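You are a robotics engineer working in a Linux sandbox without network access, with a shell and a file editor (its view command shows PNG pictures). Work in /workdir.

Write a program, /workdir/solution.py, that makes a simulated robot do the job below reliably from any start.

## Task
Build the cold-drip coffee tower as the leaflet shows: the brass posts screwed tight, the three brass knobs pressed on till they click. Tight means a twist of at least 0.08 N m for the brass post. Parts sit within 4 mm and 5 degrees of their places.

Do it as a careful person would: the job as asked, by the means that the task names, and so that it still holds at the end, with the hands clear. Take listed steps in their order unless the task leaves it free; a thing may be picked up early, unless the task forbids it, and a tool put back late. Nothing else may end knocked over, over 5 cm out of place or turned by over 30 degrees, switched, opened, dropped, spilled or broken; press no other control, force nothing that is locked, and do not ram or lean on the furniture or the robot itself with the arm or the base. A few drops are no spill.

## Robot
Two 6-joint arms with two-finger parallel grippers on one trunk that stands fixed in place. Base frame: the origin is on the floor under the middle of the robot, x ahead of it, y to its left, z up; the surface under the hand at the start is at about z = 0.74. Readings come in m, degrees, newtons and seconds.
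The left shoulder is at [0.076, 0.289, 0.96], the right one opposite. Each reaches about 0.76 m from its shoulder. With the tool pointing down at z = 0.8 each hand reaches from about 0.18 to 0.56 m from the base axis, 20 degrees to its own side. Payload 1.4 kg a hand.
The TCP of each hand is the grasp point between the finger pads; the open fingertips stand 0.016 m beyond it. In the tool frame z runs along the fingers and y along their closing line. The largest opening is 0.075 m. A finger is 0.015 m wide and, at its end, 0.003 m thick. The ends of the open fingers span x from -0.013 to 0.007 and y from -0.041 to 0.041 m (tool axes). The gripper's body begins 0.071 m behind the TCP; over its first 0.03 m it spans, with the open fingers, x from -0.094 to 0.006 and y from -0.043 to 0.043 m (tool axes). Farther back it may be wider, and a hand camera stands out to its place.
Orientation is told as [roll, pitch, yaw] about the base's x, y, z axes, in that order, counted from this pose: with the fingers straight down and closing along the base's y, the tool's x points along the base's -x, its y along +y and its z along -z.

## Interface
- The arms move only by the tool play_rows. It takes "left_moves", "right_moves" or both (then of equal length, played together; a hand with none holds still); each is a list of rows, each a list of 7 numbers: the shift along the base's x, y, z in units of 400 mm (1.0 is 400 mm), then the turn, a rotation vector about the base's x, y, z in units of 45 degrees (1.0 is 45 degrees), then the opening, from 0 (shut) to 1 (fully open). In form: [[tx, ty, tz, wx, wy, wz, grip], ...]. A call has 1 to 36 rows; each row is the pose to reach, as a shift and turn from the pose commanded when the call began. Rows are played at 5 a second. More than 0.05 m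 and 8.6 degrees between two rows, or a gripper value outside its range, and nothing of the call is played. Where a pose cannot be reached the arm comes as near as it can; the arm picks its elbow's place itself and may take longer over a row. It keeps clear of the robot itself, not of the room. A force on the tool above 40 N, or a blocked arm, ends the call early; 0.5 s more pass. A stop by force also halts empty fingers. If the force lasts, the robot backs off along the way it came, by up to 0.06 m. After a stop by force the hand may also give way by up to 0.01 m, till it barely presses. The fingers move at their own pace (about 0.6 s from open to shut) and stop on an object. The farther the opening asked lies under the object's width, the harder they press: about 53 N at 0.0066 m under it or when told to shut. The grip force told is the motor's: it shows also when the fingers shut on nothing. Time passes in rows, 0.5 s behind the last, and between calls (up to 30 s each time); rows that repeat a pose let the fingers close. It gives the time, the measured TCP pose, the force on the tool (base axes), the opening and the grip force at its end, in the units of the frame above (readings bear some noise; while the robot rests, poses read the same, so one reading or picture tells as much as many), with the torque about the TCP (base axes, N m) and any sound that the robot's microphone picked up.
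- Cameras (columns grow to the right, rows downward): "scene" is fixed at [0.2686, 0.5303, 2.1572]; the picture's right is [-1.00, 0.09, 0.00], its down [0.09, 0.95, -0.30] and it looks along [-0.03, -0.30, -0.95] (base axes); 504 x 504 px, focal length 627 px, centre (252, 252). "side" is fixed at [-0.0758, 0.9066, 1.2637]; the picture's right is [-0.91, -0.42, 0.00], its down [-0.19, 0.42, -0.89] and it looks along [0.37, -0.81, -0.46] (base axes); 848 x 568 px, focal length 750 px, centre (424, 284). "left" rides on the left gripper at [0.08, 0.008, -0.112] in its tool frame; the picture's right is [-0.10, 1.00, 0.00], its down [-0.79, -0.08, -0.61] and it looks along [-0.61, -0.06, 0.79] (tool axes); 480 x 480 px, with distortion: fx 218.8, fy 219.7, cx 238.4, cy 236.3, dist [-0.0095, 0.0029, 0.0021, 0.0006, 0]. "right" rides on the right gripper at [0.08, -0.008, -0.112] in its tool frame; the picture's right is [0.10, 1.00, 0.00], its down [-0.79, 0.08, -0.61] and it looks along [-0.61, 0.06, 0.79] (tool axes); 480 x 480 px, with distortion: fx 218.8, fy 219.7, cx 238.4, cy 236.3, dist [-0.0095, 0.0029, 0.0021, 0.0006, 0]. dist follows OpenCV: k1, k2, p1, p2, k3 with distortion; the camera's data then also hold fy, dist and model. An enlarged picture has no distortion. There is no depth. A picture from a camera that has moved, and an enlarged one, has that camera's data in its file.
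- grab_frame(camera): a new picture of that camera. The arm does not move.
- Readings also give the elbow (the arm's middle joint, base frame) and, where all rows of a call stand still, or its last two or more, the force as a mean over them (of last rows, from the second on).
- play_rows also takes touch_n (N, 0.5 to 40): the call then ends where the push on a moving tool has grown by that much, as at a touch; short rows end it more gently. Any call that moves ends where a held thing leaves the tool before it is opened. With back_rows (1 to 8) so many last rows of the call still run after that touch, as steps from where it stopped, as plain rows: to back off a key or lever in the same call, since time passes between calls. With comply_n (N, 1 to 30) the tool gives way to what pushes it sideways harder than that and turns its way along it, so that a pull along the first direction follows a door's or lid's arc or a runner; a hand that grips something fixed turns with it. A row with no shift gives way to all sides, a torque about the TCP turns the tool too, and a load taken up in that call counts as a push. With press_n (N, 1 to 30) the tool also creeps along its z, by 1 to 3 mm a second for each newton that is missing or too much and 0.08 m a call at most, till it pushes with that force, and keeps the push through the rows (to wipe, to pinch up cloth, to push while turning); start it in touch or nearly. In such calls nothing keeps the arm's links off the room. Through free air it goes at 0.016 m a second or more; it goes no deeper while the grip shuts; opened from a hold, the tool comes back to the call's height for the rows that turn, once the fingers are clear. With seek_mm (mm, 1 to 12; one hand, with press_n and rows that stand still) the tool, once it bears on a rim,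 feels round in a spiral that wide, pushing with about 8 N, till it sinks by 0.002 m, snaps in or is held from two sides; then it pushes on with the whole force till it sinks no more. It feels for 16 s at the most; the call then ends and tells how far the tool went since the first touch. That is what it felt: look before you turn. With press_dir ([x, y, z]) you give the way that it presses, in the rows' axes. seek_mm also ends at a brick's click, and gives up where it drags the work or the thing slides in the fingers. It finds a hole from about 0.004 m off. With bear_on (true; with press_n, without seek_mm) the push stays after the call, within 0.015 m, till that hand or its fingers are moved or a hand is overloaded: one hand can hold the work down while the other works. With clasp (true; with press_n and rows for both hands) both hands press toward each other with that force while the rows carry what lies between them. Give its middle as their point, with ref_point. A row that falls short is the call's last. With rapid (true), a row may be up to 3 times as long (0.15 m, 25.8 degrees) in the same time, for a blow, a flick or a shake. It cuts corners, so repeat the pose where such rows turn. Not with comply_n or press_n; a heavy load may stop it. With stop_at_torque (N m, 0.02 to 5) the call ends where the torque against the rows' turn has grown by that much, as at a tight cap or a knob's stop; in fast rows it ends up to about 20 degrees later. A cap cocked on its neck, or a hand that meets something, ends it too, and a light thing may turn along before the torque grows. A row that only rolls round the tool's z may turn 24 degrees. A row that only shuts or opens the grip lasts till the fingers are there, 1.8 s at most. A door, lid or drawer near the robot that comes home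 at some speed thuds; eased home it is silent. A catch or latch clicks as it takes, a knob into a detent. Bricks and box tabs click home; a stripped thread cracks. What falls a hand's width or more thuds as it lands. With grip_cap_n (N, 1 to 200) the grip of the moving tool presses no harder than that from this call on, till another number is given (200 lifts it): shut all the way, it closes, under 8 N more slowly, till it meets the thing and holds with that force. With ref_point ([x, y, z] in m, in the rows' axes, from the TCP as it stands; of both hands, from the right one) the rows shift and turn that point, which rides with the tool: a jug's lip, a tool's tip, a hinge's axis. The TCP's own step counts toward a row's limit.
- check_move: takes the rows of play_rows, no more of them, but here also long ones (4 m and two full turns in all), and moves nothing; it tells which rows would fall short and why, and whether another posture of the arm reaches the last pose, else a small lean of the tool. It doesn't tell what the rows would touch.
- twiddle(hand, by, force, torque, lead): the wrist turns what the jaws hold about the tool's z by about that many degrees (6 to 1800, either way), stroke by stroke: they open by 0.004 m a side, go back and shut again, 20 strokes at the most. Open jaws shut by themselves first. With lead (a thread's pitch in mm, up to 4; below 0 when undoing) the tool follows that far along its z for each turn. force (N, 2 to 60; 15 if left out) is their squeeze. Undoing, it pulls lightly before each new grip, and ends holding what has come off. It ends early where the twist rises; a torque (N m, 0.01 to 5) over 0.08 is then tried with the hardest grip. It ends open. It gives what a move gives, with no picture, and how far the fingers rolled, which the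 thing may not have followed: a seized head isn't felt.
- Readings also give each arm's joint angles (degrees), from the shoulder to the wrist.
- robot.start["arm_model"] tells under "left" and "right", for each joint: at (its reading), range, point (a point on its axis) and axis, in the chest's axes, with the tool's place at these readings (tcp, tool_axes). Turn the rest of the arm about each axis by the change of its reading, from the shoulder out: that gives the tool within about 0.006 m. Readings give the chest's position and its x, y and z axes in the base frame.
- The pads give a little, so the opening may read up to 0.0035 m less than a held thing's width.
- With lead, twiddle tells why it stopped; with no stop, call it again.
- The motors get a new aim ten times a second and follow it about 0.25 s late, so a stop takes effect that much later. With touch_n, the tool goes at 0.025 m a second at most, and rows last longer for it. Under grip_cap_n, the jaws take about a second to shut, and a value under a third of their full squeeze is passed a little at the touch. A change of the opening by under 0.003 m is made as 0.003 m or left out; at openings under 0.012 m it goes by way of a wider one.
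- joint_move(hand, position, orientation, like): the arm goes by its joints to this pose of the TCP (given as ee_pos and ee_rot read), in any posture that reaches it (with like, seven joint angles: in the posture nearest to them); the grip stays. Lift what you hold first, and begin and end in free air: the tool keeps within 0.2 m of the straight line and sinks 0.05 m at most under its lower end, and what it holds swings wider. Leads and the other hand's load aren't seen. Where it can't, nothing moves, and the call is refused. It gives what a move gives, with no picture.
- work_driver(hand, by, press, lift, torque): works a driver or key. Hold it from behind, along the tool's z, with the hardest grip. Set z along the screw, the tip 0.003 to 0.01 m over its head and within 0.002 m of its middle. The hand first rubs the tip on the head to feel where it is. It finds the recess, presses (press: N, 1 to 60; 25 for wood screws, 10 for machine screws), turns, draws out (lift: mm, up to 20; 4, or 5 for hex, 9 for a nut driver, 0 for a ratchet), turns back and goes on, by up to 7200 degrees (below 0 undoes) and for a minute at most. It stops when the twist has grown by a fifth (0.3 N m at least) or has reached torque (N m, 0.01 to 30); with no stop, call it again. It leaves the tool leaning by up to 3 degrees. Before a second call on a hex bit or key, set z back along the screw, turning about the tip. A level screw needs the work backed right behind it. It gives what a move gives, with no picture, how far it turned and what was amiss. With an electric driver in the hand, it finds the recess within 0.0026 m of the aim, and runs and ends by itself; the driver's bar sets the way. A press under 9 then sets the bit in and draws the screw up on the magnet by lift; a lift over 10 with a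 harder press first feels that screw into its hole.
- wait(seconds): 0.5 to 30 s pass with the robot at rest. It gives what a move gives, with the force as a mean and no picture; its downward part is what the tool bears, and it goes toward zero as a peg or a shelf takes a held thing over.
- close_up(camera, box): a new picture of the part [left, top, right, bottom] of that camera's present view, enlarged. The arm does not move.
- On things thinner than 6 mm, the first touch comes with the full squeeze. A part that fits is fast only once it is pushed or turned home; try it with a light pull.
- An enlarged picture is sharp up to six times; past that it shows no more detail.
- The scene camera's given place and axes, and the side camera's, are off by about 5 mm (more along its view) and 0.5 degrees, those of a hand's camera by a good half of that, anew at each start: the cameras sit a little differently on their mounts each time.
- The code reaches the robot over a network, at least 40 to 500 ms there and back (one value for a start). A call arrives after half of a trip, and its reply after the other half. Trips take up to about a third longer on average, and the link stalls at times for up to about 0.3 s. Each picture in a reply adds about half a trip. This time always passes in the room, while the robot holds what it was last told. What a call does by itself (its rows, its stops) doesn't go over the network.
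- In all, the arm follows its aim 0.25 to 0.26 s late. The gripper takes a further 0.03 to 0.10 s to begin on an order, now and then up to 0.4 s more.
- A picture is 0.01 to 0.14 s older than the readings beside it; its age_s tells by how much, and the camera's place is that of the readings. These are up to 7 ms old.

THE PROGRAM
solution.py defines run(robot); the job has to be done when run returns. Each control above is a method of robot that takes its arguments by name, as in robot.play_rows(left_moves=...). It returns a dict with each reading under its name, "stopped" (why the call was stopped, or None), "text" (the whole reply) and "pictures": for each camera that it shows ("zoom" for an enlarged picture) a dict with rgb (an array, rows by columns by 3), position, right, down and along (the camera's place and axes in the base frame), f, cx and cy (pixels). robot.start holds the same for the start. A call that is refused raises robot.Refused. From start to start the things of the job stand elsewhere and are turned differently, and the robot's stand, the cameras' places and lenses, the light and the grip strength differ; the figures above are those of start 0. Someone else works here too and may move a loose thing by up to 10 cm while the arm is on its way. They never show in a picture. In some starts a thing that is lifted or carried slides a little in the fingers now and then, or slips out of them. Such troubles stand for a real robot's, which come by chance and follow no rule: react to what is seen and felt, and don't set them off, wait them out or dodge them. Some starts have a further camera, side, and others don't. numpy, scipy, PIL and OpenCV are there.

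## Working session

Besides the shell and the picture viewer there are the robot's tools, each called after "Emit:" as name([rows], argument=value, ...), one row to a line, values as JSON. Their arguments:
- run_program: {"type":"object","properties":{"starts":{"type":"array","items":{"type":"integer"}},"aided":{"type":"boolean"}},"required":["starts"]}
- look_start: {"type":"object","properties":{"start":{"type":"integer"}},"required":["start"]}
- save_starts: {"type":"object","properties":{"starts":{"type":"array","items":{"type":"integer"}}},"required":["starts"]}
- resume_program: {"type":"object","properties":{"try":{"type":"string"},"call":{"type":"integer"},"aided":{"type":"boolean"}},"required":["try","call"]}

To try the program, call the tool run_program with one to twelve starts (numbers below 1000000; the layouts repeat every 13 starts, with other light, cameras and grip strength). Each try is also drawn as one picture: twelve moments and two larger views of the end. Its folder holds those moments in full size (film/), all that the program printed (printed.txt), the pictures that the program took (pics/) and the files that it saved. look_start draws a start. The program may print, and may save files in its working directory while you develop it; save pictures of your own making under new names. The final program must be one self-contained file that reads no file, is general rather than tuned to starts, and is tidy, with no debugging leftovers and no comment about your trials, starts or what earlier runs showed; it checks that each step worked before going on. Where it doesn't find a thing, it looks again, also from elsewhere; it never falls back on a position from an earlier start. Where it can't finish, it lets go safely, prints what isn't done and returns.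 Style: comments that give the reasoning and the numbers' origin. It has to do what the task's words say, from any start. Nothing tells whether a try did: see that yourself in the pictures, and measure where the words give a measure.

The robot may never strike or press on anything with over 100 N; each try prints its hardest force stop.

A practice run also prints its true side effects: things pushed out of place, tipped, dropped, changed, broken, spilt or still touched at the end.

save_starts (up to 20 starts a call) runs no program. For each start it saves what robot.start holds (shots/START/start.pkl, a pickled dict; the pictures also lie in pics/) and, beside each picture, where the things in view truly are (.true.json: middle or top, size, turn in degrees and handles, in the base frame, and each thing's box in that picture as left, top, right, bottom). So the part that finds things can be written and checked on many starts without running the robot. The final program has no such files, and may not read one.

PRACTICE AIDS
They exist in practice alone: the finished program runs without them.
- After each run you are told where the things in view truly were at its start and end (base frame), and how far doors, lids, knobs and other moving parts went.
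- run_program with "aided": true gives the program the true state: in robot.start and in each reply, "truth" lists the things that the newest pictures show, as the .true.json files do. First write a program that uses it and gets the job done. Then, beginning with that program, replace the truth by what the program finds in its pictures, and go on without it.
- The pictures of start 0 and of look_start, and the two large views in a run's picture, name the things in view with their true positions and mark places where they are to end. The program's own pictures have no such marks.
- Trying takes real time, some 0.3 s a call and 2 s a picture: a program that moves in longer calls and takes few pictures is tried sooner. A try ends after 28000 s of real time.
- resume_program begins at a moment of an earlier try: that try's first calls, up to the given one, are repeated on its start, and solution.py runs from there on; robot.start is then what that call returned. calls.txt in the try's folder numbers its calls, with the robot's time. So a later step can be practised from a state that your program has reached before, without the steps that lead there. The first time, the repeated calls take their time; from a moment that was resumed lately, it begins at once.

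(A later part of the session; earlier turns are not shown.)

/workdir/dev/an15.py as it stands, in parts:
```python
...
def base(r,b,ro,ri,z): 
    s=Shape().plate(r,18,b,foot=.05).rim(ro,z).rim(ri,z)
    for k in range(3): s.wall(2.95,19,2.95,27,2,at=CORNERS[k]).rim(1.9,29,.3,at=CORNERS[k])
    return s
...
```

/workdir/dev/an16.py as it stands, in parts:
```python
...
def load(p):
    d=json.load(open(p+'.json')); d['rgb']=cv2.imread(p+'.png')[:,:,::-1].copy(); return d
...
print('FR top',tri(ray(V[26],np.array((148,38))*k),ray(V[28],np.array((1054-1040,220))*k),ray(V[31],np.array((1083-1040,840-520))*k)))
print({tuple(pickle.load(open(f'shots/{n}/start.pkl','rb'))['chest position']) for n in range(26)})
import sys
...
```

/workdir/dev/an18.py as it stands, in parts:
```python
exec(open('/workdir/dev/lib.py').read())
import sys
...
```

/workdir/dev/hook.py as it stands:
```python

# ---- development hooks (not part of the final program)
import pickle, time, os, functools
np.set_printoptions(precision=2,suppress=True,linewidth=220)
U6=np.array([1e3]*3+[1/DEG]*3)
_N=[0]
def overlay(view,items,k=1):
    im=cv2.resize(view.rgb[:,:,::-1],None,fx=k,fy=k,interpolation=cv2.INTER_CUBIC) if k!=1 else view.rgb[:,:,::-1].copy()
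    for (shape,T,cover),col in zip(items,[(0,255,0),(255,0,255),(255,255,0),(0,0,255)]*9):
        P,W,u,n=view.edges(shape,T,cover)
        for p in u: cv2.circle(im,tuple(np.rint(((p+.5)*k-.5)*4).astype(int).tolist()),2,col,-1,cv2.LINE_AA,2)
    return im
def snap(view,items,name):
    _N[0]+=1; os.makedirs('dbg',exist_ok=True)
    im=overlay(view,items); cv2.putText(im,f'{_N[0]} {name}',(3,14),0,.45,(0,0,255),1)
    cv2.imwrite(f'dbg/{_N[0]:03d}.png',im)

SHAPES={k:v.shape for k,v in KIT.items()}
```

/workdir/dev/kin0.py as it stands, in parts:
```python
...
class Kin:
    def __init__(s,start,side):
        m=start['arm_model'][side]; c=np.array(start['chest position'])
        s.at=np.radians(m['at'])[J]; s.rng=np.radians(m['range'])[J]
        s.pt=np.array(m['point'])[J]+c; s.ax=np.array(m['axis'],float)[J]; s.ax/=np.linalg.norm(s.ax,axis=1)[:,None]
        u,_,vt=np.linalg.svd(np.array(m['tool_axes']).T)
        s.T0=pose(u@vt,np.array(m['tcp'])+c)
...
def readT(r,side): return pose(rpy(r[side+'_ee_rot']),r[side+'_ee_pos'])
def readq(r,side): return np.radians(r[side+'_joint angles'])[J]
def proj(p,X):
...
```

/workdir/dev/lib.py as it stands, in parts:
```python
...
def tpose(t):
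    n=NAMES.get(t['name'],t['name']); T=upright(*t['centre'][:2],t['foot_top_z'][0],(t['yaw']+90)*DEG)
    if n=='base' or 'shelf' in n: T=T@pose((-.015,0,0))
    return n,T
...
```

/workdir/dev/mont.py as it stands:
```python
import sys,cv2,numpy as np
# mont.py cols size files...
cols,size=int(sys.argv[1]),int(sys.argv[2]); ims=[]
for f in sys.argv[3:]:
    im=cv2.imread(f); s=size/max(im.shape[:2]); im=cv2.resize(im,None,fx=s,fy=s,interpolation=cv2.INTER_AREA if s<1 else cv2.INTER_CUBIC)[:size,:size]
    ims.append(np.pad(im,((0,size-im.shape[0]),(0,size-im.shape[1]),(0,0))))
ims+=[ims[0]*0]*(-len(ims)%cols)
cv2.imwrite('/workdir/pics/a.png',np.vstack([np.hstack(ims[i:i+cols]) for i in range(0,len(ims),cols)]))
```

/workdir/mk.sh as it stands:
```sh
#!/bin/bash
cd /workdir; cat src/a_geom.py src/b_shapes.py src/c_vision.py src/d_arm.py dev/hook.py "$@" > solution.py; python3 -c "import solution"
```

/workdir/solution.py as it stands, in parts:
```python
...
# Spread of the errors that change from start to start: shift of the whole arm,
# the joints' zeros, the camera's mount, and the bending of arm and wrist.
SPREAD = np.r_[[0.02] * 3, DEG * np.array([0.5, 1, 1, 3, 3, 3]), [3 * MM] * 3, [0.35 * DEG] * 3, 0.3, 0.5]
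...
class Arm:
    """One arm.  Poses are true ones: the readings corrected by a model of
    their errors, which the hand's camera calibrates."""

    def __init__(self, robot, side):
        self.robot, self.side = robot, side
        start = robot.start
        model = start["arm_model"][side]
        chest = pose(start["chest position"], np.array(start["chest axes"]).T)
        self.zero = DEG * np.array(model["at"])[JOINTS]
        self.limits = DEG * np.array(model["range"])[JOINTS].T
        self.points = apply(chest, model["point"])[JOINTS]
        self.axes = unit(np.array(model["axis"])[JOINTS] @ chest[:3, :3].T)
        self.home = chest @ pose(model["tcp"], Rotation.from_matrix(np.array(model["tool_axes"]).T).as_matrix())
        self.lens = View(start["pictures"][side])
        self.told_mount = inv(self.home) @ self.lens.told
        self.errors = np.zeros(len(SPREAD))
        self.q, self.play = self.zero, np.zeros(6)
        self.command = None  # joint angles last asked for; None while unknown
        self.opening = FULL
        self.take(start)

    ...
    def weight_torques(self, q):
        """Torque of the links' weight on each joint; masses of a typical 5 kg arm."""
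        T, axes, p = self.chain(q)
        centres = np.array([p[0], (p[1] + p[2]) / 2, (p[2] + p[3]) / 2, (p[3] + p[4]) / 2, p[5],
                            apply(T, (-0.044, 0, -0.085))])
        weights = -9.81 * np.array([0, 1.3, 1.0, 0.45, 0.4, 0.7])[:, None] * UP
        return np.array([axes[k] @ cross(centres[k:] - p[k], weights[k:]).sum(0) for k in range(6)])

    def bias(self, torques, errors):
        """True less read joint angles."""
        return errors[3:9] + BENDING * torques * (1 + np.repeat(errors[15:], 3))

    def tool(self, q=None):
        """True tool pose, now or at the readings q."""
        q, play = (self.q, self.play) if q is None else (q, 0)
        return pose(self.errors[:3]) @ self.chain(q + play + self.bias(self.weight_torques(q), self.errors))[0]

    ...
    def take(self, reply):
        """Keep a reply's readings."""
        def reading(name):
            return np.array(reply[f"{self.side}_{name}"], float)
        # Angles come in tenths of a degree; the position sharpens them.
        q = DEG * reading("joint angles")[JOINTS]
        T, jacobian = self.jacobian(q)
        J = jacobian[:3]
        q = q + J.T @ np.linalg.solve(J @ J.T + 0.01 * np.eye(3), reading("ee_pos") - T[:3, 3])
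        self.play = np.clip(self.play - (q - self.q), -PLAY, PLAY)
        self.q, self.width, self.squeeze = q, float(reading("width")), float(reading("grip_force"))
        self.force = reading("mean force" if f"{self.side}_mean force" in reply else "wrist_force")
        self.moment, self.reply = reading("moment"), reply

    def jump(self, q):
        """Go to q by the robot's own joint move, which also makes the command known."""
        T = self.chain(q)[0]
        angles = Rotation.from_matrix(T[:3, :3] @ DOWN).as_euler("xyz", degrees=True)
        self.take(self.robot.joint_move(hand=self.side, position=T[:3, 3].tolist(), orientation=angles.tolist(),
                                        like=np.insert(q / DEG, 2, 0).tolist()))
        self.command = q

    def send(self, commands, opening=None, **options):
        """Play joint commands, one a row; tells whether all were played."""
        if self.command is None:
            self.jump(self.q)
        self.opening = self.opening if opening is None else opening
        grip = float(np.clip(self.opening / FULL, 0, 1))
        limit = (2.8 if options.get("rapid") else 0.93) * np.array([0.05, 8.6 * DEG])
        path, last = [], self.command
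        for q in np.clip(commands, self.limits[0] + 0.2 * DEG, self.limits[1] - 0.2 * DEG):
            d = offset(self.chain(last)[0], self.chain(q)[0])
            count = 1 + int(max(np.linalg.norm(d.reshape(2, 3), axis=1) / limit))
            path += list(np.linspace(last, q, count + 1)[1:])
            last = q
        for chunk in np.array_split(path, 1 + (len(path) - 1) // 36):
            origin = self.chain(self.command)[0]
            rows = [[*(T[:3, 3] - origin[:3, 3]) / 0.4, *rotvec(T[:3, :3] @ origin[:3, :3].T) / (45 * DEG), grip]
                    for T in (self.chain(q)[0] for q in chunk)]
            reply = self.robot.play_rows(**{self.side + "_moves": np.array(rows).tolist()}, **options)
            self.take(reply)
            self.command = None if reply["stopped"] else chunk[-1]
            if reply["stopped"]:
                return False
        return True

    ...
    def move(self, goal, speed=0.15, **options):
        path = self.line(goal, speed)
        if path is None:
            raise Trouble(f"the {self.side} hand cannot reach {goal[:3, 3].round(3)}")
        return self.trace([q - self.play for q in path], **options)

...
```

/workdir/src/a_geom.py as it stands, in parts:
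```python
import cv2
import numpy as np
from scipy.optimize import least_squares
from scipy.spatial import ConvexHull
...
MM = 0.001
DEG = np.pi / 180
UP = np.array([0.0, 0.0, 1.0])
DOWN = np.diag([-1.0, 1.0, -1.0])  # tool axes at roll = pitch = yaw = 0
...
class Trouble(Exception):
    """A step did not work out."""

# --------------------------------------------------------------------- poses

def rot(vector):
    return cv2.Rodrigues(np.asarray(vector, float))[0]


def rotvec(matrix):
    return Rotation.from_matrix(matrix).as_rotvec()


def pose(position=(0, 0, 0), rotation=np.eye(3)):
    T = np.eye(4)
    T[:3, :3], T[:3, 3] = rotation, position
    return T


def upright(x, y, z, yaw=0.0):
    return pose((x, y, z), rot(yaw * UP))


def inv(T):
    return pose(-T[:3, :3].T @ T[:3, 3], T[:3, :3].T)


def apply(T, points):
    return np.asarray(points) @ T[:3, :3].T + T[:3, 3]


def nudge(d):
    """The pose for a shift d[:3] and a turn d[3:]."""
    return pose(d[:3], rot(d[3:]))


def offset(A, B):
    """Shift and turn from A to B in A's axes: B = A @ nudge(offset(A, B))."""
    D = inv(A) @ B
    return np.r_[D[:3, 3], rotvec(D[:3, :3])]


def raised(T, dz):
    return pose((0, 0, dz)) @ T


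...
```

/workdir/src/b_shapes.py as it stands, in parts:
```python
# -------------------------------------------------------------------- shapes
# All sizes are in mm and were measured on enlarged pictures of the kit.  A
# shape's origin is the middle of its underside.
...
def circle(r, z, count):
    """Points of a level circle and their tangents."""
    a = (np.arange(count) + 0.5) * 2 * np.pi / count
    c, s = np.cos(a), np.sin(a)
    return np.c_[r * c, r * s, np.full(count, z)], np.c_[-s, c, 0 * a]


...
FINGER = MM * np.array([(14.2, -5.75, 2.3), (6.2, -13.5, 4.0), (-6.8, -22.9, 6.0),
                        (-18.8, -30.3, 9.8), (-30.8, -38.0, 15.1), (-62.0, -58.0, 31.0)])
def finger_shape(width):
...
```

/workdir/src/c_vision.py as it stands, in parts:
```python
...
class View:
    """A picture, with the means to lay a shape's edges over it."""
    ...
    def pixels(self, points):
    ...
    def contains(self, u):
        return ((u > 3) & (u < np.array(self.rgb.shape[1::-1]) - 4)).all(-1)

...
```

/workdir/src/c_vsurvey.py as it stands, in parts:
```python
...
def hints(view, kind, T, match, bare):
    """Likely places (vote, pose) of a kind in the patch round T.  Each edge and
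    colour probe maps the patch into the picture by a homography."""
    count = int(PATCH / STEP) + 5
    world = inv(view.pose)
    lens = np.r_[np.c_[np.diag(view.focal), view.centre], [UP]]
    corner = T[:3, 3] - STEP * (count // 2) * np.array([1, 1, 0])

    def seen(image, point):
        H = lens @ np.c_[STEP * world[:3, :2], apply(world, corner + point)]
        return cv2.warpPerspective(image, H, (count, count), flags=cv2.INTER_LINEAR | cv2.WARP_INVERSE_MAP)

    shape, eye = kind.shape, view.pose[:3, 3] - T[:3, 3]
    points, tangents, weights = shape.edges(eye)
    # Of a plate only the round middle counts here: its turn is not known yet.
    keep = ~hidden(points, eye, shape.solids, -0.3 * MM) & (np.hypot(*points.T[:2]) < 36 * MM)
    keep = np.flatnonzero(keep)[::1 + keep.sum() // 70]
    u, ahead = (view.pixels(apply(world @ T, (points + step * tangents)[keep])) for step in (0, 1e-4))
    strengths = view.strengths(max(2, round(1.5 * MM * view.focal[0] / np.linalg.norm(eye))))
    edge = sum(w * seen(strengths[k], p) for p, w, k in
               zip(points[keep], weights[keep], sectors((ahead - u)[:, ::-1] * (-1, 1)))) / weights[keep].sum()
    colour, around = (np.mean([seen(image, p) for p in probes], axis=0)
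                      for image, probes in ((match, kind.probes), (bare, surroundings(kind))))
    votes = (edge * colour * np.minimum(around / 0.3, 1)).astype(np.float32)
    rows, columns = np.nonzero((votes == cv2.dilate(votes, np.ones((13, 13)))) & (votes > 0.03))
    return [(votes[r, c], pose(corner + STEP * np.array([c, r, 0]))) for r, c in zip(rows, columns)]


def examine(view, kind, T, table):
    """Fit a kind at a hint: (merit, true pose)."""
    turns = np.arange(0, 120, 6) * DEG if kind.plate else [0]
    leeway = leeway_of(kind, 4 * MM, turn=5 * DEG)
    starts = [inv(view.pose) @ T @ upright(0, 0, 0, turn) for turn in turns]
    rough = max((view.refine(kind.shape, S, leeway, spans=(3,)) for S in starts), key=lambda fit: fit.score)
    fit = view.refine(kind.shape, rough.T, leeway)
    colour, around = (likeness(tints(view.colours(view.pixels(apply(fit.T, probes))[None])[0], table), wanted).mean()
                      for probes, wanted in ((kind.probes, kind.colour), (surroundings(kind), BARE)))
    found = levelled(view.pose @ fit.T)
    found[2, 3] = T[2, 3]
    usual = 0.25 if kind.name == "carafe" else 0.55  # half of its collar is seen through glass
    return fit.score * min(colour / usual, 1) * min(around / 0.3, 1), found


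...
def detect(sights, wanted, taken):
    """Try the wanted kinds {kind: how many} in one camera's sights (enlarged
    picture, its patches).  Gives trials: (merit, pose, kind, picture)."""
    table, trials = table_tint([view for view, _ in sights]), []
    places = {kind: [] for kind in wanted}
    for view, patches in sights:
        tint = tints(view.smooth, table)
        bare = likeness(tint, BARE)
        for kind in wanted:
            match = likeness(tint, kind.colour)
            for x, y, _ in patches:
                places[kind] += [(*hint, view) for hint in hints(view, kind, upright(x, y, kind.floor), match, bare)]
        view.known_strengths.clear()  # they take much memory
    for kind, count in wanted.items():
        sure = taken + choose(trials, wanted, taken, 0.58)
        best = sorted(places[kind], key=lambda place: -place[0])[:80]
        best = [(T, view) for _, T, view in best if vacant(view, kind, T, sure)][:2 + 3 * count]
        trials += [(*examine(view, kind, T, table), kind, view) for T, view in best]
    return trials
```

```bash
cd /workdir; cp -r src src_old; python3 - <<'E'
s=open('src/a_geom.py').read()
a=s.index('def rot(vector)')
s=s[:a]+'''def rot(vector):
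    vector = np.asarray(vector, float)
    if vector.ndim == 1:
        return cv2.Rodrigues(vector)[0]
    return Rotation.from_rotvec(np.nan_to_num(vector).reshape(-1, 3)).as_matrix().reshape(*vector.shape, 3)


def rotvec(matrix):
    return Rotation.from_matrix(matrix).as_rotvec()


def pose(position=(0, 0, 0), rotation=np.eye(3)):
    T = np.zeros(np.broadcast_shapes(np.shape(position)[:-1], rotation.shape[:-2]) + (4, 4))
    T[..., :3, :3], T[..., :3, 3], T[..., 3, 3] = rotation, position, 1
    return T


def upright(position=(0, 0, 0), yaw=0.0):
    return pose(position, rot(np.multiply.outer(yaw, UP)))


def apply(T, points):
    points = np.asarray(points, float)
    return points @ T[..., :3, :3].swapaxes(-1, -2) + (T[..., :3, 3] if points.ndim == 1 else T[..., None, :3, 3])


def nudge(d):
    """The pose for a shift d[:3] and a turn d[3:]."""
    return pose(d[..., :3], rot(d[..., 3:]))


def offset(A, B):
    """Shift and turn from A to B in A's axes: B = A @ nudge(offset(A, B))."""
    D = inv(A) @ B
    return np.r_[D[:3, 3], rotvec(D[:3, :3])]


def raised(T, dz):
    return pose(np.multiply.outer(dz, UP)) @ T


def turned(T, centre, yaw):
    """T turned about the plumb line through `centre`."""
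    return upright(centre, yaw) @ pose(-centre) @ T


def yaw_of(T):
    return np.arctan2(T[1, 0] - T[0, 1], T[0, 0] + T[1, 1])


def lean_of(T):
    return np.arccos(np.clip(T[..., 2, 2], -1, 1))


def levelled(T, z=None):
    return upright((T[0, 3], T[1, 3], T[2, 3] if z is None else z), yaw_of(T))


def wrap(angle, period=2 * np.pi):
    return (angle + period / 2) % period - period / 2


def heading(yaw):
    return np.stack([np.cos(yaw), np.sin(yaw), 0 * yaw], -1)


def tool_pose(position, yaw, tilt):
    """Fingers pointing down and, by `tilt`, toward `yaw`; they close level."""
    return upright(position, yaw) @ pose(rotation=rot(np.multiply.outer(tilt, (0, -1, 0))) @ DOWN)


def unit(v):
    return v / (norm(v, axis=-1, keepdims=True) + 1e-12)


def apart(A, B):
    """Level distance between two poses."""
    return norm(A[:2, 3] - B[:2, 3])


def cross(a, b):
    return a[..., [1, 2, 0]] * b[..., [2, 0, 1]] - a[..., [2, 0, 1]] * b[..., [1, 2, 0]]
'''
s=s.replace("import cv2\nimport numpy as np\n","from itertools import combinations\n\nimport cv2\nimport numpy as np\nfrom numpy.linalg import inv, norm\n")
s=s.replace("# --------------------------------------------------------------------- poses\n","# --------------------------------------------------------------------- poses\n# Poses are 4 x 4 matrices; most helpers also take whole arrays of them.\n")
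open('src/a_geom.py','w').write(s)
s=open('src/c_vsurvey.py').read()
s=s.replace("upright(0, 0, 0, turn)","upright(yaw=turn)").replace("upright(x, y, kind.floor)","pose((x, y, kind.floor))").replace("np.linalg.norm","norm")
s=s.replace("""    found = levelled(view.pose @ fit.T)
    found[2, 3] = T[2, 3]
""","").replace("min(around / 0.3, 1), found","min(around / 0.3, 1), levelled(view.pose @ fit.T, T[2, 3])")
open('src/c_vsurvey.py','w').write(s)
s=open('dev/lib.py').read()
s=s.replace("upright(*t['centre'][:2],t['foot_top_z'][0],","upright((*t['centre'][:2],t['foot_top_z'][0]),").replace("[a-d]_*","[a-z]_*")
open('dev/lib.py','w').write(s)
E
cat > src/d_arm.py <<'E'


# ---------------------------------------------------------------------- arms

JOINTS = [0, 1, 3, 4, 5, 6]  # the readings list a seventh joint that this arm lacks
NEUTRAL = DEG * np.array([0, 0, 90, 90, 90, 0])  # upper arm upright, tool straight down
FULL = 0.075  # widest opening
# Measured on the arm: how far each joint trails its command by friction and
# sags, its stiffness (N m per rad), how much it bends under load, and its play.
LAG = DEG * np.array([0.28, 0.65, 0.47, 0.42, 0.38, 0.35])
SAG = DEG * np.array([0, 0, -0.2, 0, 0, 0])
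STIFFNESS = np.array([80.0, 80, 80, 10, 10, 10])
BENDING = DEG * np.array([0, 0.08, 0.08, 0.35, 0.35, 0])
PLAY = DEG * np.array([0.13, 0, 0, 0, 0.07, 0])
# Spread of the errors that change from start to start: shift of the whole arm,
# the joints' zeros, the camera's mount, and the bending of arm and wrist.
SPREAD = np.r_[[0.02] * 3, DEG * np.array([0.5, 1, 1, 3, 3, 3]), [3 * MM] * 3, [0.35 * DEG] * 3, 0.3, 0.5]


def linkage(home, axes, points, turns):
    """Tool pose, joint axes and points on them after the joints have turned."""
    T, moved = np.eye(4), []
    for axis, point, turn in zip(axes, points, np.moveaxis(turns, -1, 0)):
        T = T @ pose(point, rot(np.multiply.outer(turn, axis))) @ pose(-point)
        moved.append((T[..., :3, :3] @ axis, apply(T, point)))
    return T @ home, *(np.stack(column, -2) for column in zip(*moved))


class Arm:
    """One arm.  Poses are true ones: the readings corrected by a model of
    their errors, which the hand's camera calibrates."""

    def __init__(self, robot, side):
        self.robot, self.side = robot, side
        start = robot.start
        model = start["arm_model"][side]
        chest = pose(start["chest position"], np.array(start["chest axes"]).T)
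        self.q = DEG * np.array(model["at"])[JOINTS]
        self.limits = DEG * np.array(model["range"])[JOINTS].T
        tool = chest @ pose(model["tcp"], np.array(model["tool_axes"]).T)
        home, axes, self.points = linkage(tool, np.array(model["axis"])[JOINTS] @ chest[:3, :3].T,
                                          apply(chest, model["point"])[JOINTS], NEUTRAL - self.q)
        # In the neutral posture the arm lies in one plane, square to the base.
        self.shoulder = self.points[0] * (1, 1, 0)
        self.points[:, 1] = home[1, 3] = self.shoulder[1]
        self.home, self.axes = pose(home[:3, 3], DOWN), axes.round()
        self.lens = View(start["pictures"][side])
        self.told_mount = inv(self.chain(self.q)[0]) @ self.lens.told
        self.errors, self.play = np.zeros(len(SPREAD)), np.zeros(6)
        self.command = None  # joint angles last asked for; None while unknown
        self.opening = FULL
        self.load = 0.0  # weight in the hand
        self.take(start)

    # Kinematics

    def chain(self, q):
        return linkage(self.home, self.axes, self.points, q - NEUTRAL)

    def jacobian(self, q, point=(0, 0, 0)):
        T, axes, points = self.chain(q)
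        return np.c_[cross(axes, apply(T, point) - points), axes].T

    def weight_torques(self, q):
        """Torque of the links' weight on each joint; masses of a typical 5 kg arm."""
        T, axes, points = self.chain(q)
        p = np.moveaxis(points, -2, 0)
        centres = np.stack([p[0], (p[1] + p[2]) / 2, (p[2] + p[3]) / 2, (p[3] + p[4]) / 2, p[5],
                            apply(T, (-0.044, 0, -0.085))], -2)
        borne = 9.81 * np.triu(np.tile([0, 1.3, 1.0, 0.45, 0.4, 0.7], (6, 1)))
        return (axes * cross(borne @ centres - borne.sum(1)[:, None] * points, -UP)).sum(-1)

    def bias(self, q, errors):
        """True less read joint angles."""
        return errors[3:9] + BENDING * self.weight_torques(q) * (1 + np.repeat(errors[15:], 3))

    def tool(self, q=None):
        """True tool pose, now or at the readings q."""
        q = self.q + self.play if q is None else q
        return pose(self.errors[:3]) @ self.chain(q + self.bias(q, self.errors))[0]

    @property
    def mount(self):
        return self.told_mount @ nudge(self.errors[9:15])

    def solve(self, T):
        """The readings at which the tool truly is at T, and how far they are from
        the joints' limits (below 0 if T is out of reach)."""
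        wrist = np.r_[self.points[5, :2], self.points[4, 2]]  # where the last two axes meet
        at = apply(T @ inv(self.home), wrist) - self.errors[:3] - self.shoulder
        swing = np.arctan2(at[..., 1], at[..., 0])
        R = rot(np.multiply.outer(-swing, UP)) @ T[..., :3, :3] @ DOWN
        pitch = np.arctan2(R[..., 0, 2], R[..., 2, 2])
        # In the arm's plane, as complex numbers: outward + i upward.
        corners = (np.vstack([self.points[1:4], wrist]) - self.shoulder) @ (1, 0, 1j)
        upper, fore, drop = np.diff(corners)
        span = norm(at[..., :2], axis=-1) + 1j * at[..., 2] - corners[0] - drop * np.exp(-1j * pitch)
        cos = (abs(span) ** 2 - abs(upper) ** 2 - abs(fore) ** 2) / abs(2 * upper * fore)
        bend = np.arccos(np.clip(cos, -1, 1))
        elbow = np.angle(fore / upper) + bend
        lift = np.angle((upper + fore * np.exp(-1j * elbow)) / span)
        turns = np.stack([swing, lift, elbow, pitch - lift - elbow, -np.arcsin(np.clip(R[..., 1, 2], -1, 1)),
                          np.arctan2(R[..., 1, 0], R[..., 1, 1])], -1)
        true = NEUTRAL + turns * self.axes.sum(1)
        q = true - self.bias(true - self.errors[3:9], self.errors)
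        # A nearly straight elbow (under 12 degrees) counts as a limit, too.
        return q, np.minimum(np.minimum(q - self.limits[0], self.limits[1] - q).min(-1), bend - 12 * DEG)

    def bearing(self, position):
        """Direction from the shoulder."""
        return np.arctan2(position[..., 1] - self.shoulder[1], position[..., 0] - self.shoulder[0])

    # Motion

    def take(self, reply):
        """Keep a reply's readings."""
        def reading(name):
            return np.array(reply[f"{self.side}_{name}"], float)
        # Angles come in tenths of a degree; the position sharpens them.
        q = DEG * reading("joint angles")[JOINTS]
        J = self.jacobian(q)[:3]
        q = q + J.T @ np.linalg.solve(J @ J.T + 0.01 * np.eye(3), reading("ee_pos") - self.chain(q)[0][:3, 3])
        self.q, self.play = q, np.clip(self.play - (q - self.q), -PLAY, PLAY)
        self.width, self.moment, self.reply = float(reading("width")), reading("moment"), reply

    def jump(self, q):
        """Go to q by the robot's own joint move, which also makes the command known."""
        T = self.chain(q)[0]
        angles = Rotation.from_matrix(T[:3, :3] @ DOWN).as_euler("xyz", degrees=True)
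        self.take(self.robot.joint_move(hand=self.side, position=T[:3, 3].tolist(), orientation=angles.tolist(),
                                        like=np.insert(q / DEG, 2, 0).tolist()))
        self.command = q

    def send(self, commands, opening=None, **options):
        """Play joint commands, one a row; tells whether all were played."""
        if self.command is None:
            self.jump(self.q)
        self.opening = self.opening if opening is None else opening
        grip = float(np.clip(self.opening / FULL, 0, 1))
        limit = (2.7 if options.get("rapid") else 0.9) * np.array([0.05, 8.6 * DEG])
        path, last = [], self.command
        for q in np.clip(commands, self.limits[0] + 0.2 * DEG, self.limits[1] - 0.2 * DEG):
            poses = self.chain(np.linspace(last, q, 9))[0]
            step = np.max([norm(offset(A, B).reshape(2, 3), axis=1) for A, B in zip(poses, poses[1:])], axis=0)
            path += list(np.linspace(last, q, 2 + int(max(8 * step / limit)))[1:])
            last = q
        for chunk in np.array_split(path, 1 + (len(path) - 1) // 36):
            origin = self.chain(self.command)[0]
            rows = [[*(T[:3, 3] - origin[:3, 3]) / 0.4, *rotvec(T[:3, :3] @ origin[:3, :3].T) / (45 * DEG), grip]
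                    for T in self.chain(chunk)[0]]
            reply = self.robot.play_rows(**{self.side + "_moves": np.array(rows).tolist()}, **options)
            self.take(reply)
            self.command = None if reply["stopped"] else chunk[-1]
            if reply["stopped"]:
                return False
        return True

    def effort(self, q, push=0.0):
        """What a command needs beyond q to bear the load and push down with `push` N."""
        return SAG + self.jacobian(q)[2] * (self.load - push) / STIFFNESS

    def trace(self, path, opening=None, push=0.0, **options):
        """Follow joint angles, leading each joint by its friction lag."""
        lead, last, commands = np.zeros(6), self.q, []
        for q in path:
            moved = abs(q - last) > 0.1 * DEG
            lead, last = np.where(moved, np.sign(q - last) * LAG, lead), np.where(moved, q, last)
            commands.append(q + lead + self.effort(q, push))
        return self.send(commands, opening, **options)

    def move(self, goal, speed=0.1, **options):
        """Go straight to a true pose."""
        here = self.tool()
        d = offset(here, goal)
        count = 1 + int(max(norm(d[:3]) / (0.2 * speed), norm(d[3:]) / (7 * DEG)))
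        path, room = self.solve(here @ nudge(np.outer(np.arange(1, count + 1) / count, d)))
        if room.min() < -3 * DEG:
            raise Trouble(f"the {self.side} hand cannot reach {goal[:3, 3].round(3)}")
        return self.trace(path - self.play, **options)

    def settle(self, goal, point=(0, 0, 0), tolerance=0.6 * MM, lever=0.02, height=0.4, tries=12):
        """Bring `point` (tool axes) to where it is with the tool at `goal`.  A joint
        that moves stops about 0.15 degrees off at random, so each go moves as few
        as pay.  A turn counts by `lever` (m), an error in z by the share `height`."""
        weights = np.array([1, 1, height, 0.02, 0.02, lever])
        extra = np.zeros(6)
        for k in range(tries + 1):
            here = self.tool()
            error = weights * np.r_[apply(goal, point) - apply(here, point), rotvec(goal[:3, :3] @ here[:3, :3].T)]
            if k == tries or norm(error) < tolerance * (1 + k / 12):
                return norm(error)
            J, choices = weights[:, None] * self.jacobian(self.q, point), []
            for joints in (list(c) for count in (1, 2, 3, 4, 6) for c in combinations(range(6), count)):
                step, A = np.zeros(6), J[:, joints]
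                step[joints] = np.linalg.solve(A.T @ A + 1e-5 * np.eye(len(joints)), A.T @ error)
                choices.append((norm(error - J @ step) ** 2 + (0.1 * DEG * norm(A)) ** 2, step))
            step = min(choices, key=lambda choice: choice[0])[1]
            way, before = np.sign(step), self.q
            extra = np.where(extra * way > 0, extra, 0)
            self.send([self.q + step + way * (LAG + PLAY) + abs(way) * self.play + extra + self.effort(self.q)])
            extra = np.where(abs(self.q - before) < 0.08 * DEG, extra + 0.3 * way * LAG, 0)

    def grip(self, opening, **options):
        """Work the fingers with the joints relaxed where they are."""
        self.trace([self.q], opening, **options)

    # Sight

    def look(self, points):
        """A picture, enlarged round the true world points."""
        box = frame(self.lens, apply(inv(self.tool() @ self.mount), points))
        view = View(self.robot.close_up(camera=self.side, box=box)["pictures"]["zoom"])
        # The arm may have crept on since its last reading; the picture tells by how much.
        T, now = self.chain(self.q)[0], view.told @ inv(self.told_mount)
        weights = np.repeat([1, 0.2], 3)
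        J = weights[:, None] * self.jacobian(self.q)
        crept = weights * np.r_[now[:3, 3] - T[:3, 3], rotvec(now[:3, :3] @ T[:3, :3].T)]
        step = np.linalg.solve(J.T @ J + 1e-4 * np.eye(6), J.T @ crept)
        self.q, self.play = self.q + step, np.clip(self.play - step, -PLAY, PLAY)
        view.pose = self.tool() @ self.mount
        view.cover = [(finger_shape(self.width), inv(self.mount))]
        return view

    def calibrate(self, sightings, fingers):
        """Fit the error model to sightings (joint angles, fit, true pose of the
        thing) and to a fit of the fingers.  Gives each sighting's misfit."""
        def whitening(fit, floor):
            return inv(np.linalg.cholesky(inv(fit.information + np.eye(6)) + np.diag(np.repeat(floor, 3) ** 2)))
        q, fits, things = zip(*sightings)
        q, things = np.array(q), np.array(things)
        # The model leaves about 0.5 mm and 0.12 degrees unexplained.
        scales = [whitening(fingers, (0.3 * MM, 0.3 * DEG))] + [whitening(fit, (0.5 * MM, 0.12 * DEG)) for fit in fits]

        def residuals(errors):
            mount = self.told_mount @ nudge(errors[9:15])
            seen = inv(pose(errors[:3]) @ self.chain(q + self.bias(q, errors))[0] @ mount) @ things
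            rows = np.concatenate([scale @ offset(fit.T, T)
                                   for scale, fit, T in zip(scales, [fingers, *fits], [inv(mount), *seen])])
            return np.r_[rows / (1 + rows ** 2 / 9) ** 0.25, errors / SPREAD]
        result = least_squares(residuals, self.errors, x_scale=SPREAD, max_nfev=30)
        self.errors = result.x
        return norm(result.fun[6:-len(SPREAD)].reshape(-1, 6), axis=1)
E
python3 - <<'E'
s=open('/workdir/src/c_vision.py').read()
s+='''

def frame(view, points):
    """The square of the view round points in camera axes; enlarging is sharp up to six times."""
    u, size = view.pixels(points), np.array(view.rgb.shape[1::-1])
    half = np.clip(np.ptp(u, axis=0).max() / 2, size.min() / 12, size.min() / 2)
    middle = np.clip((u.min(0) + u.max(0)) / 2, half, size - half)
    return np.r_[middle - half, middle + half].astype(int).tolist()
'''
s=s.replace("np.linalg.norm","norm")
open('/workdir/src/c_vision.py','w').write(s)
E
cat > src/e_room.py <<'E'


# ---------------------------------------------------------------- free space

def block(corners, count):
    """Points filling a six-sided body with the corners [2][2][2][3]."""
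    points = np.array(corners, float)
    for axis, n in enumerate(count):
        points = np.moveaxis(np.linspace(*np.moveaxis(points, axis, 0), n), 0, axis)
    return points.reshape(-1, 3)


def box(x, y, z, count):
    return block(MM * np.stack(np.meshgrid(x, y, z, indexing="ij"), -1), count)


def finger_points(opening):
    z = np.linspace(FINGER[0, 0] + 2.5 * MM, FINGER[-1, 0], 12)
    far, thick = (np.interp(-z, -FINGER[:, 0], FINGER[:, k]) for k in (1, 2))
    return np.vstack([np.c_[6.2 * MM + share * (far - 6.2 * MM), side * (opening / 2 + layer * thick), z]
                      for side in (-1, 1) for share in (0, 0.25, 0.5, 0.75, 1) for layer in (0, 1 - 0.6 * share)])


# The rest of the hand in tool axes, from the robot's data and from pictures:
# its body, the wrist behind it, and the camera with its stalk.
HAND = np.vstack([box((-94, 8), (-45, 45), (-70, -100), (10, 9, 2)),
                  box((-76, -12), (-32, 32), (-120, -200), (3, 5, 5)),
                  box((58, 105), (-30, 30), (-105, -145), (5, 6, 3)),
                  box((0, 50), (-8, 8), (-125, -125), (5, 2, 1))])
E
cat > dev/an19.py <<'E'
exec(open('/workdir/dev/lib.py').read())
class R: pass
r=R(); r.start=pickle.load(open('shots/0/start.pkl','rb'))
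for side in ('left','right'):
    a=Arm(r,side); print(a.axes.tolist(),a.points*1e3,a.home[:3,3]*1e3,a.chain(a.q)[0][:3,3]*1e3,r.start[side+'_ee_pos'])
    a.errors=np.random.default_rng(0).normal(size=17)*SPREAD
    q=a.q+np.random.default_rng(1).uniform(-.5,.5,(200,6)); t=time.time(); q2,room=a.solve(a.tool(q)); print(abs(q2-q).max(0)/DEG*100,(room>0).mean(),time.time()-t)
    t=time.time(); a.tool(); print(time.time()-t)
a=Arm(r,'left'); ims=[]
for n in range(26,33):
    d=pickle.load(open(f'runs/012_start{n}/scene.pkl','rb'))
    for pic,q,w in d.get('hand',[]):
        v=View(pic); im=(255*(v.rgb[:,:,::-1]/255.)**.55).astype(np.uint8); T=a.tool(q)
        for P,c in ((finger_points(w),(0,255,0)),(HAND,(255,0,255))):
            for u in v.pixels(apply(inv(v.pose)@T,P)): cv2.circle(im,tuple(u.astype(int).tolist()),1,c,-1)
        cv2.imwrite(f'/tmp/h{len(ims)}.png',im); ims.append(im)
print(len(ims))
E
python3 dev/an19.py; python3 dev/mont.py 3 520 /tmp/h[0-5].png
```

```text
[[0.0, 0.0, -1.0], [0.0, 1.0, 0.0], [0.0, 1.0, 0.0], [0.0, 1.0, -0.0], [1.0, -0.0, -0.0], [0.0, 0.0, 1.0]] [[  60.    300.    919.1 ]
 [  80.03  300.    960.  ]
 [  80.02  300.   1223.95]
 [ 325.05  300.   1283.98]
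 [ 364.55  300.   1209.96]
 [ 325.03  300.   1174.67]] [ 280.97  300.   1043.65] [323.21  87.88 961.8 ] [0.3232, 0.0879, 0.9618]
[0.   0.51 0.4  0.84 0.12 0.  ] 0.685 0.0024590492248535156
0.00041031837463378906
[[0.0, 0.0, 1.0], [0.0, 1.0, 0.0], [0.0, 1.0, 0.0], [0.0, 1.0, 0.0], [-1.0, 0.0, 0.0], [-0.0, 0.0, -1.0]] [[  60.   -300.    919.1 ]
 [  80.   -300.    960.  ]
 [  80.01 -300.   1224.03]
 [ 325.   -300.   1283.95]
 [ 364.48 -300.   1209.99]
 [ 325.02 -300.   1174.65]] [ 281.01 -300.   1043.71] [ 396.   -299.28  961.  ] [0.396, -0.2993, 0.961]
[0.   0.53 0.4  0.85 0.13 0.  ] 0.66 0.002257823944091797
0.00041365623474121094
0[ WARN:0@0.007] global loadsave.cpp:275 findDecoder imread_('/tmp/h[0-5].png'): can't open/read file: check file path/integrity
Traceback (most recent call last):
  File "/workdir/dev/mont.py", line 5, in <module>
    im=cv2.imread(f); s=size/max(im.shape[:2]); im=cv2.resize(im,None,fx=s,fy=s,interpolation=cv2.INTER_AREA if s<1 else cv2.INTER_CUBIC)[:size,:size]
                                 ^^^^^^^^
AttributeError: 'NoneType' object has no attribute 'shape'
```

View /workdir/pics/a.png

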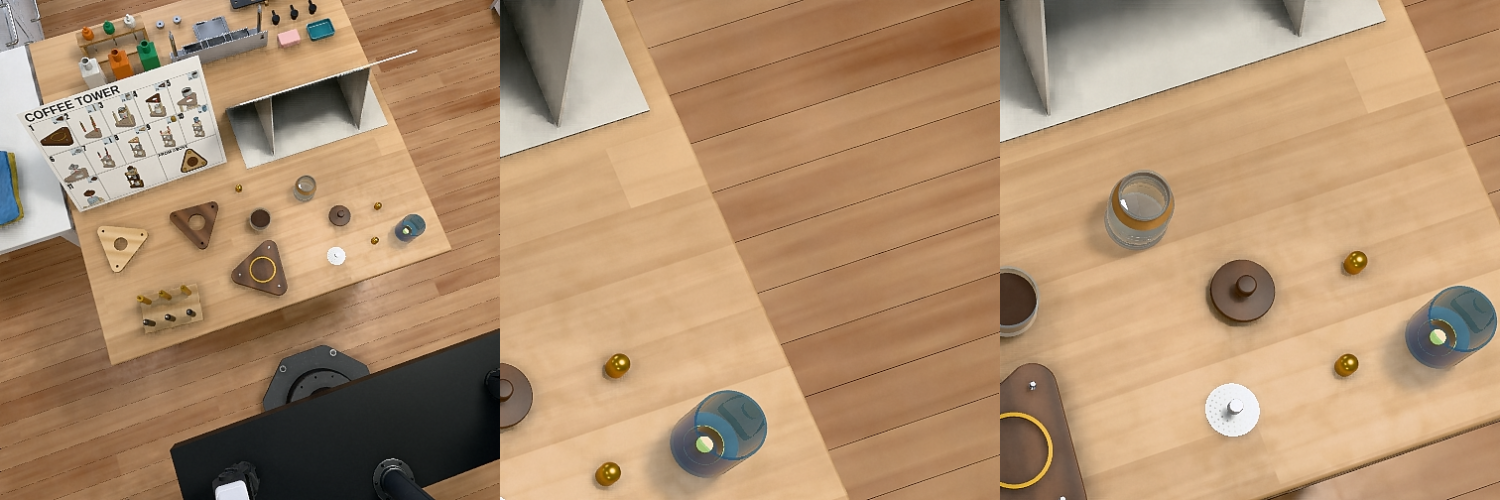

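```bash
cd /workdir; cat > dev/an19.py <<'E'
exec(open('/workdir/dev/lib.py').read())
class R: pass
ims=[]
for n in range(26):
  r=R(); r.start=pickle.load(open(f'shots/{n}/start.pkl','rb'))
  if 'side' not in r.start['pictures']: continue
  for side in ('left','right'):
    a=Arm(r,side); v=View(r.start['pictures']['side']); T=a.tool()
    c=apply(inv(v.pose)@T,(-.01,0,-.09)); u=v.pixels(c); h=int(.15*v.focal[0]/c[2])
    if not(v.contains(u-h*.7) and v.contains(u+h*.7)): continue
    k=260/h; M=np.array([[k,0,260-k*u[0]],[0,k,260-k*u[1]]]); im=cv2.warpAffine((255*(v.rgb[:,:,::-1]/255.)**.55).astype(np.uint8),M,(520,520),flags=cv2.INTER_CUBIC)
    for P,col in ((finger_points(.075),(0,255,0)),(HAND,(255,0,255))):
        for p in v.pixels(apply(inv(v.pose)@T,P)): cv2.circle(im,tuple((M@np.r_[p,1]).astype(int).tolist()),1,col,-1)
    e=apply(inv(T)@v.pose,(0,0,0)); ims.append((h,im,n,side,e.round(2)))
ims.sort(key=lambda x:-x[0])
for i,x in enumerate(ims[:6]): cv2.imwrite(f'/tmp/h{i}.png',x[1]); print(x[0],x[2:])
E
python3 dev/an19.py; python3 dev/mont.py 3 520 /tmp/h[0-5].png
```

```text
237 (8, 'left', array([-0.04,  0.46, -0.28]))
192 (16, 'left', array([-0.17,  0.52, -0.32]))
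186 (3, 'left', array([-0.19,  0.51, -0.33]))
171 (11, 'left', array([ 0.43,  0.4 , -0.16]))
157 (6, 'right', array([ 0.22, -0.71, -0.2 ]))
155 (22, 'right', array([-0.02, -0.68, -0.2 ]))
```

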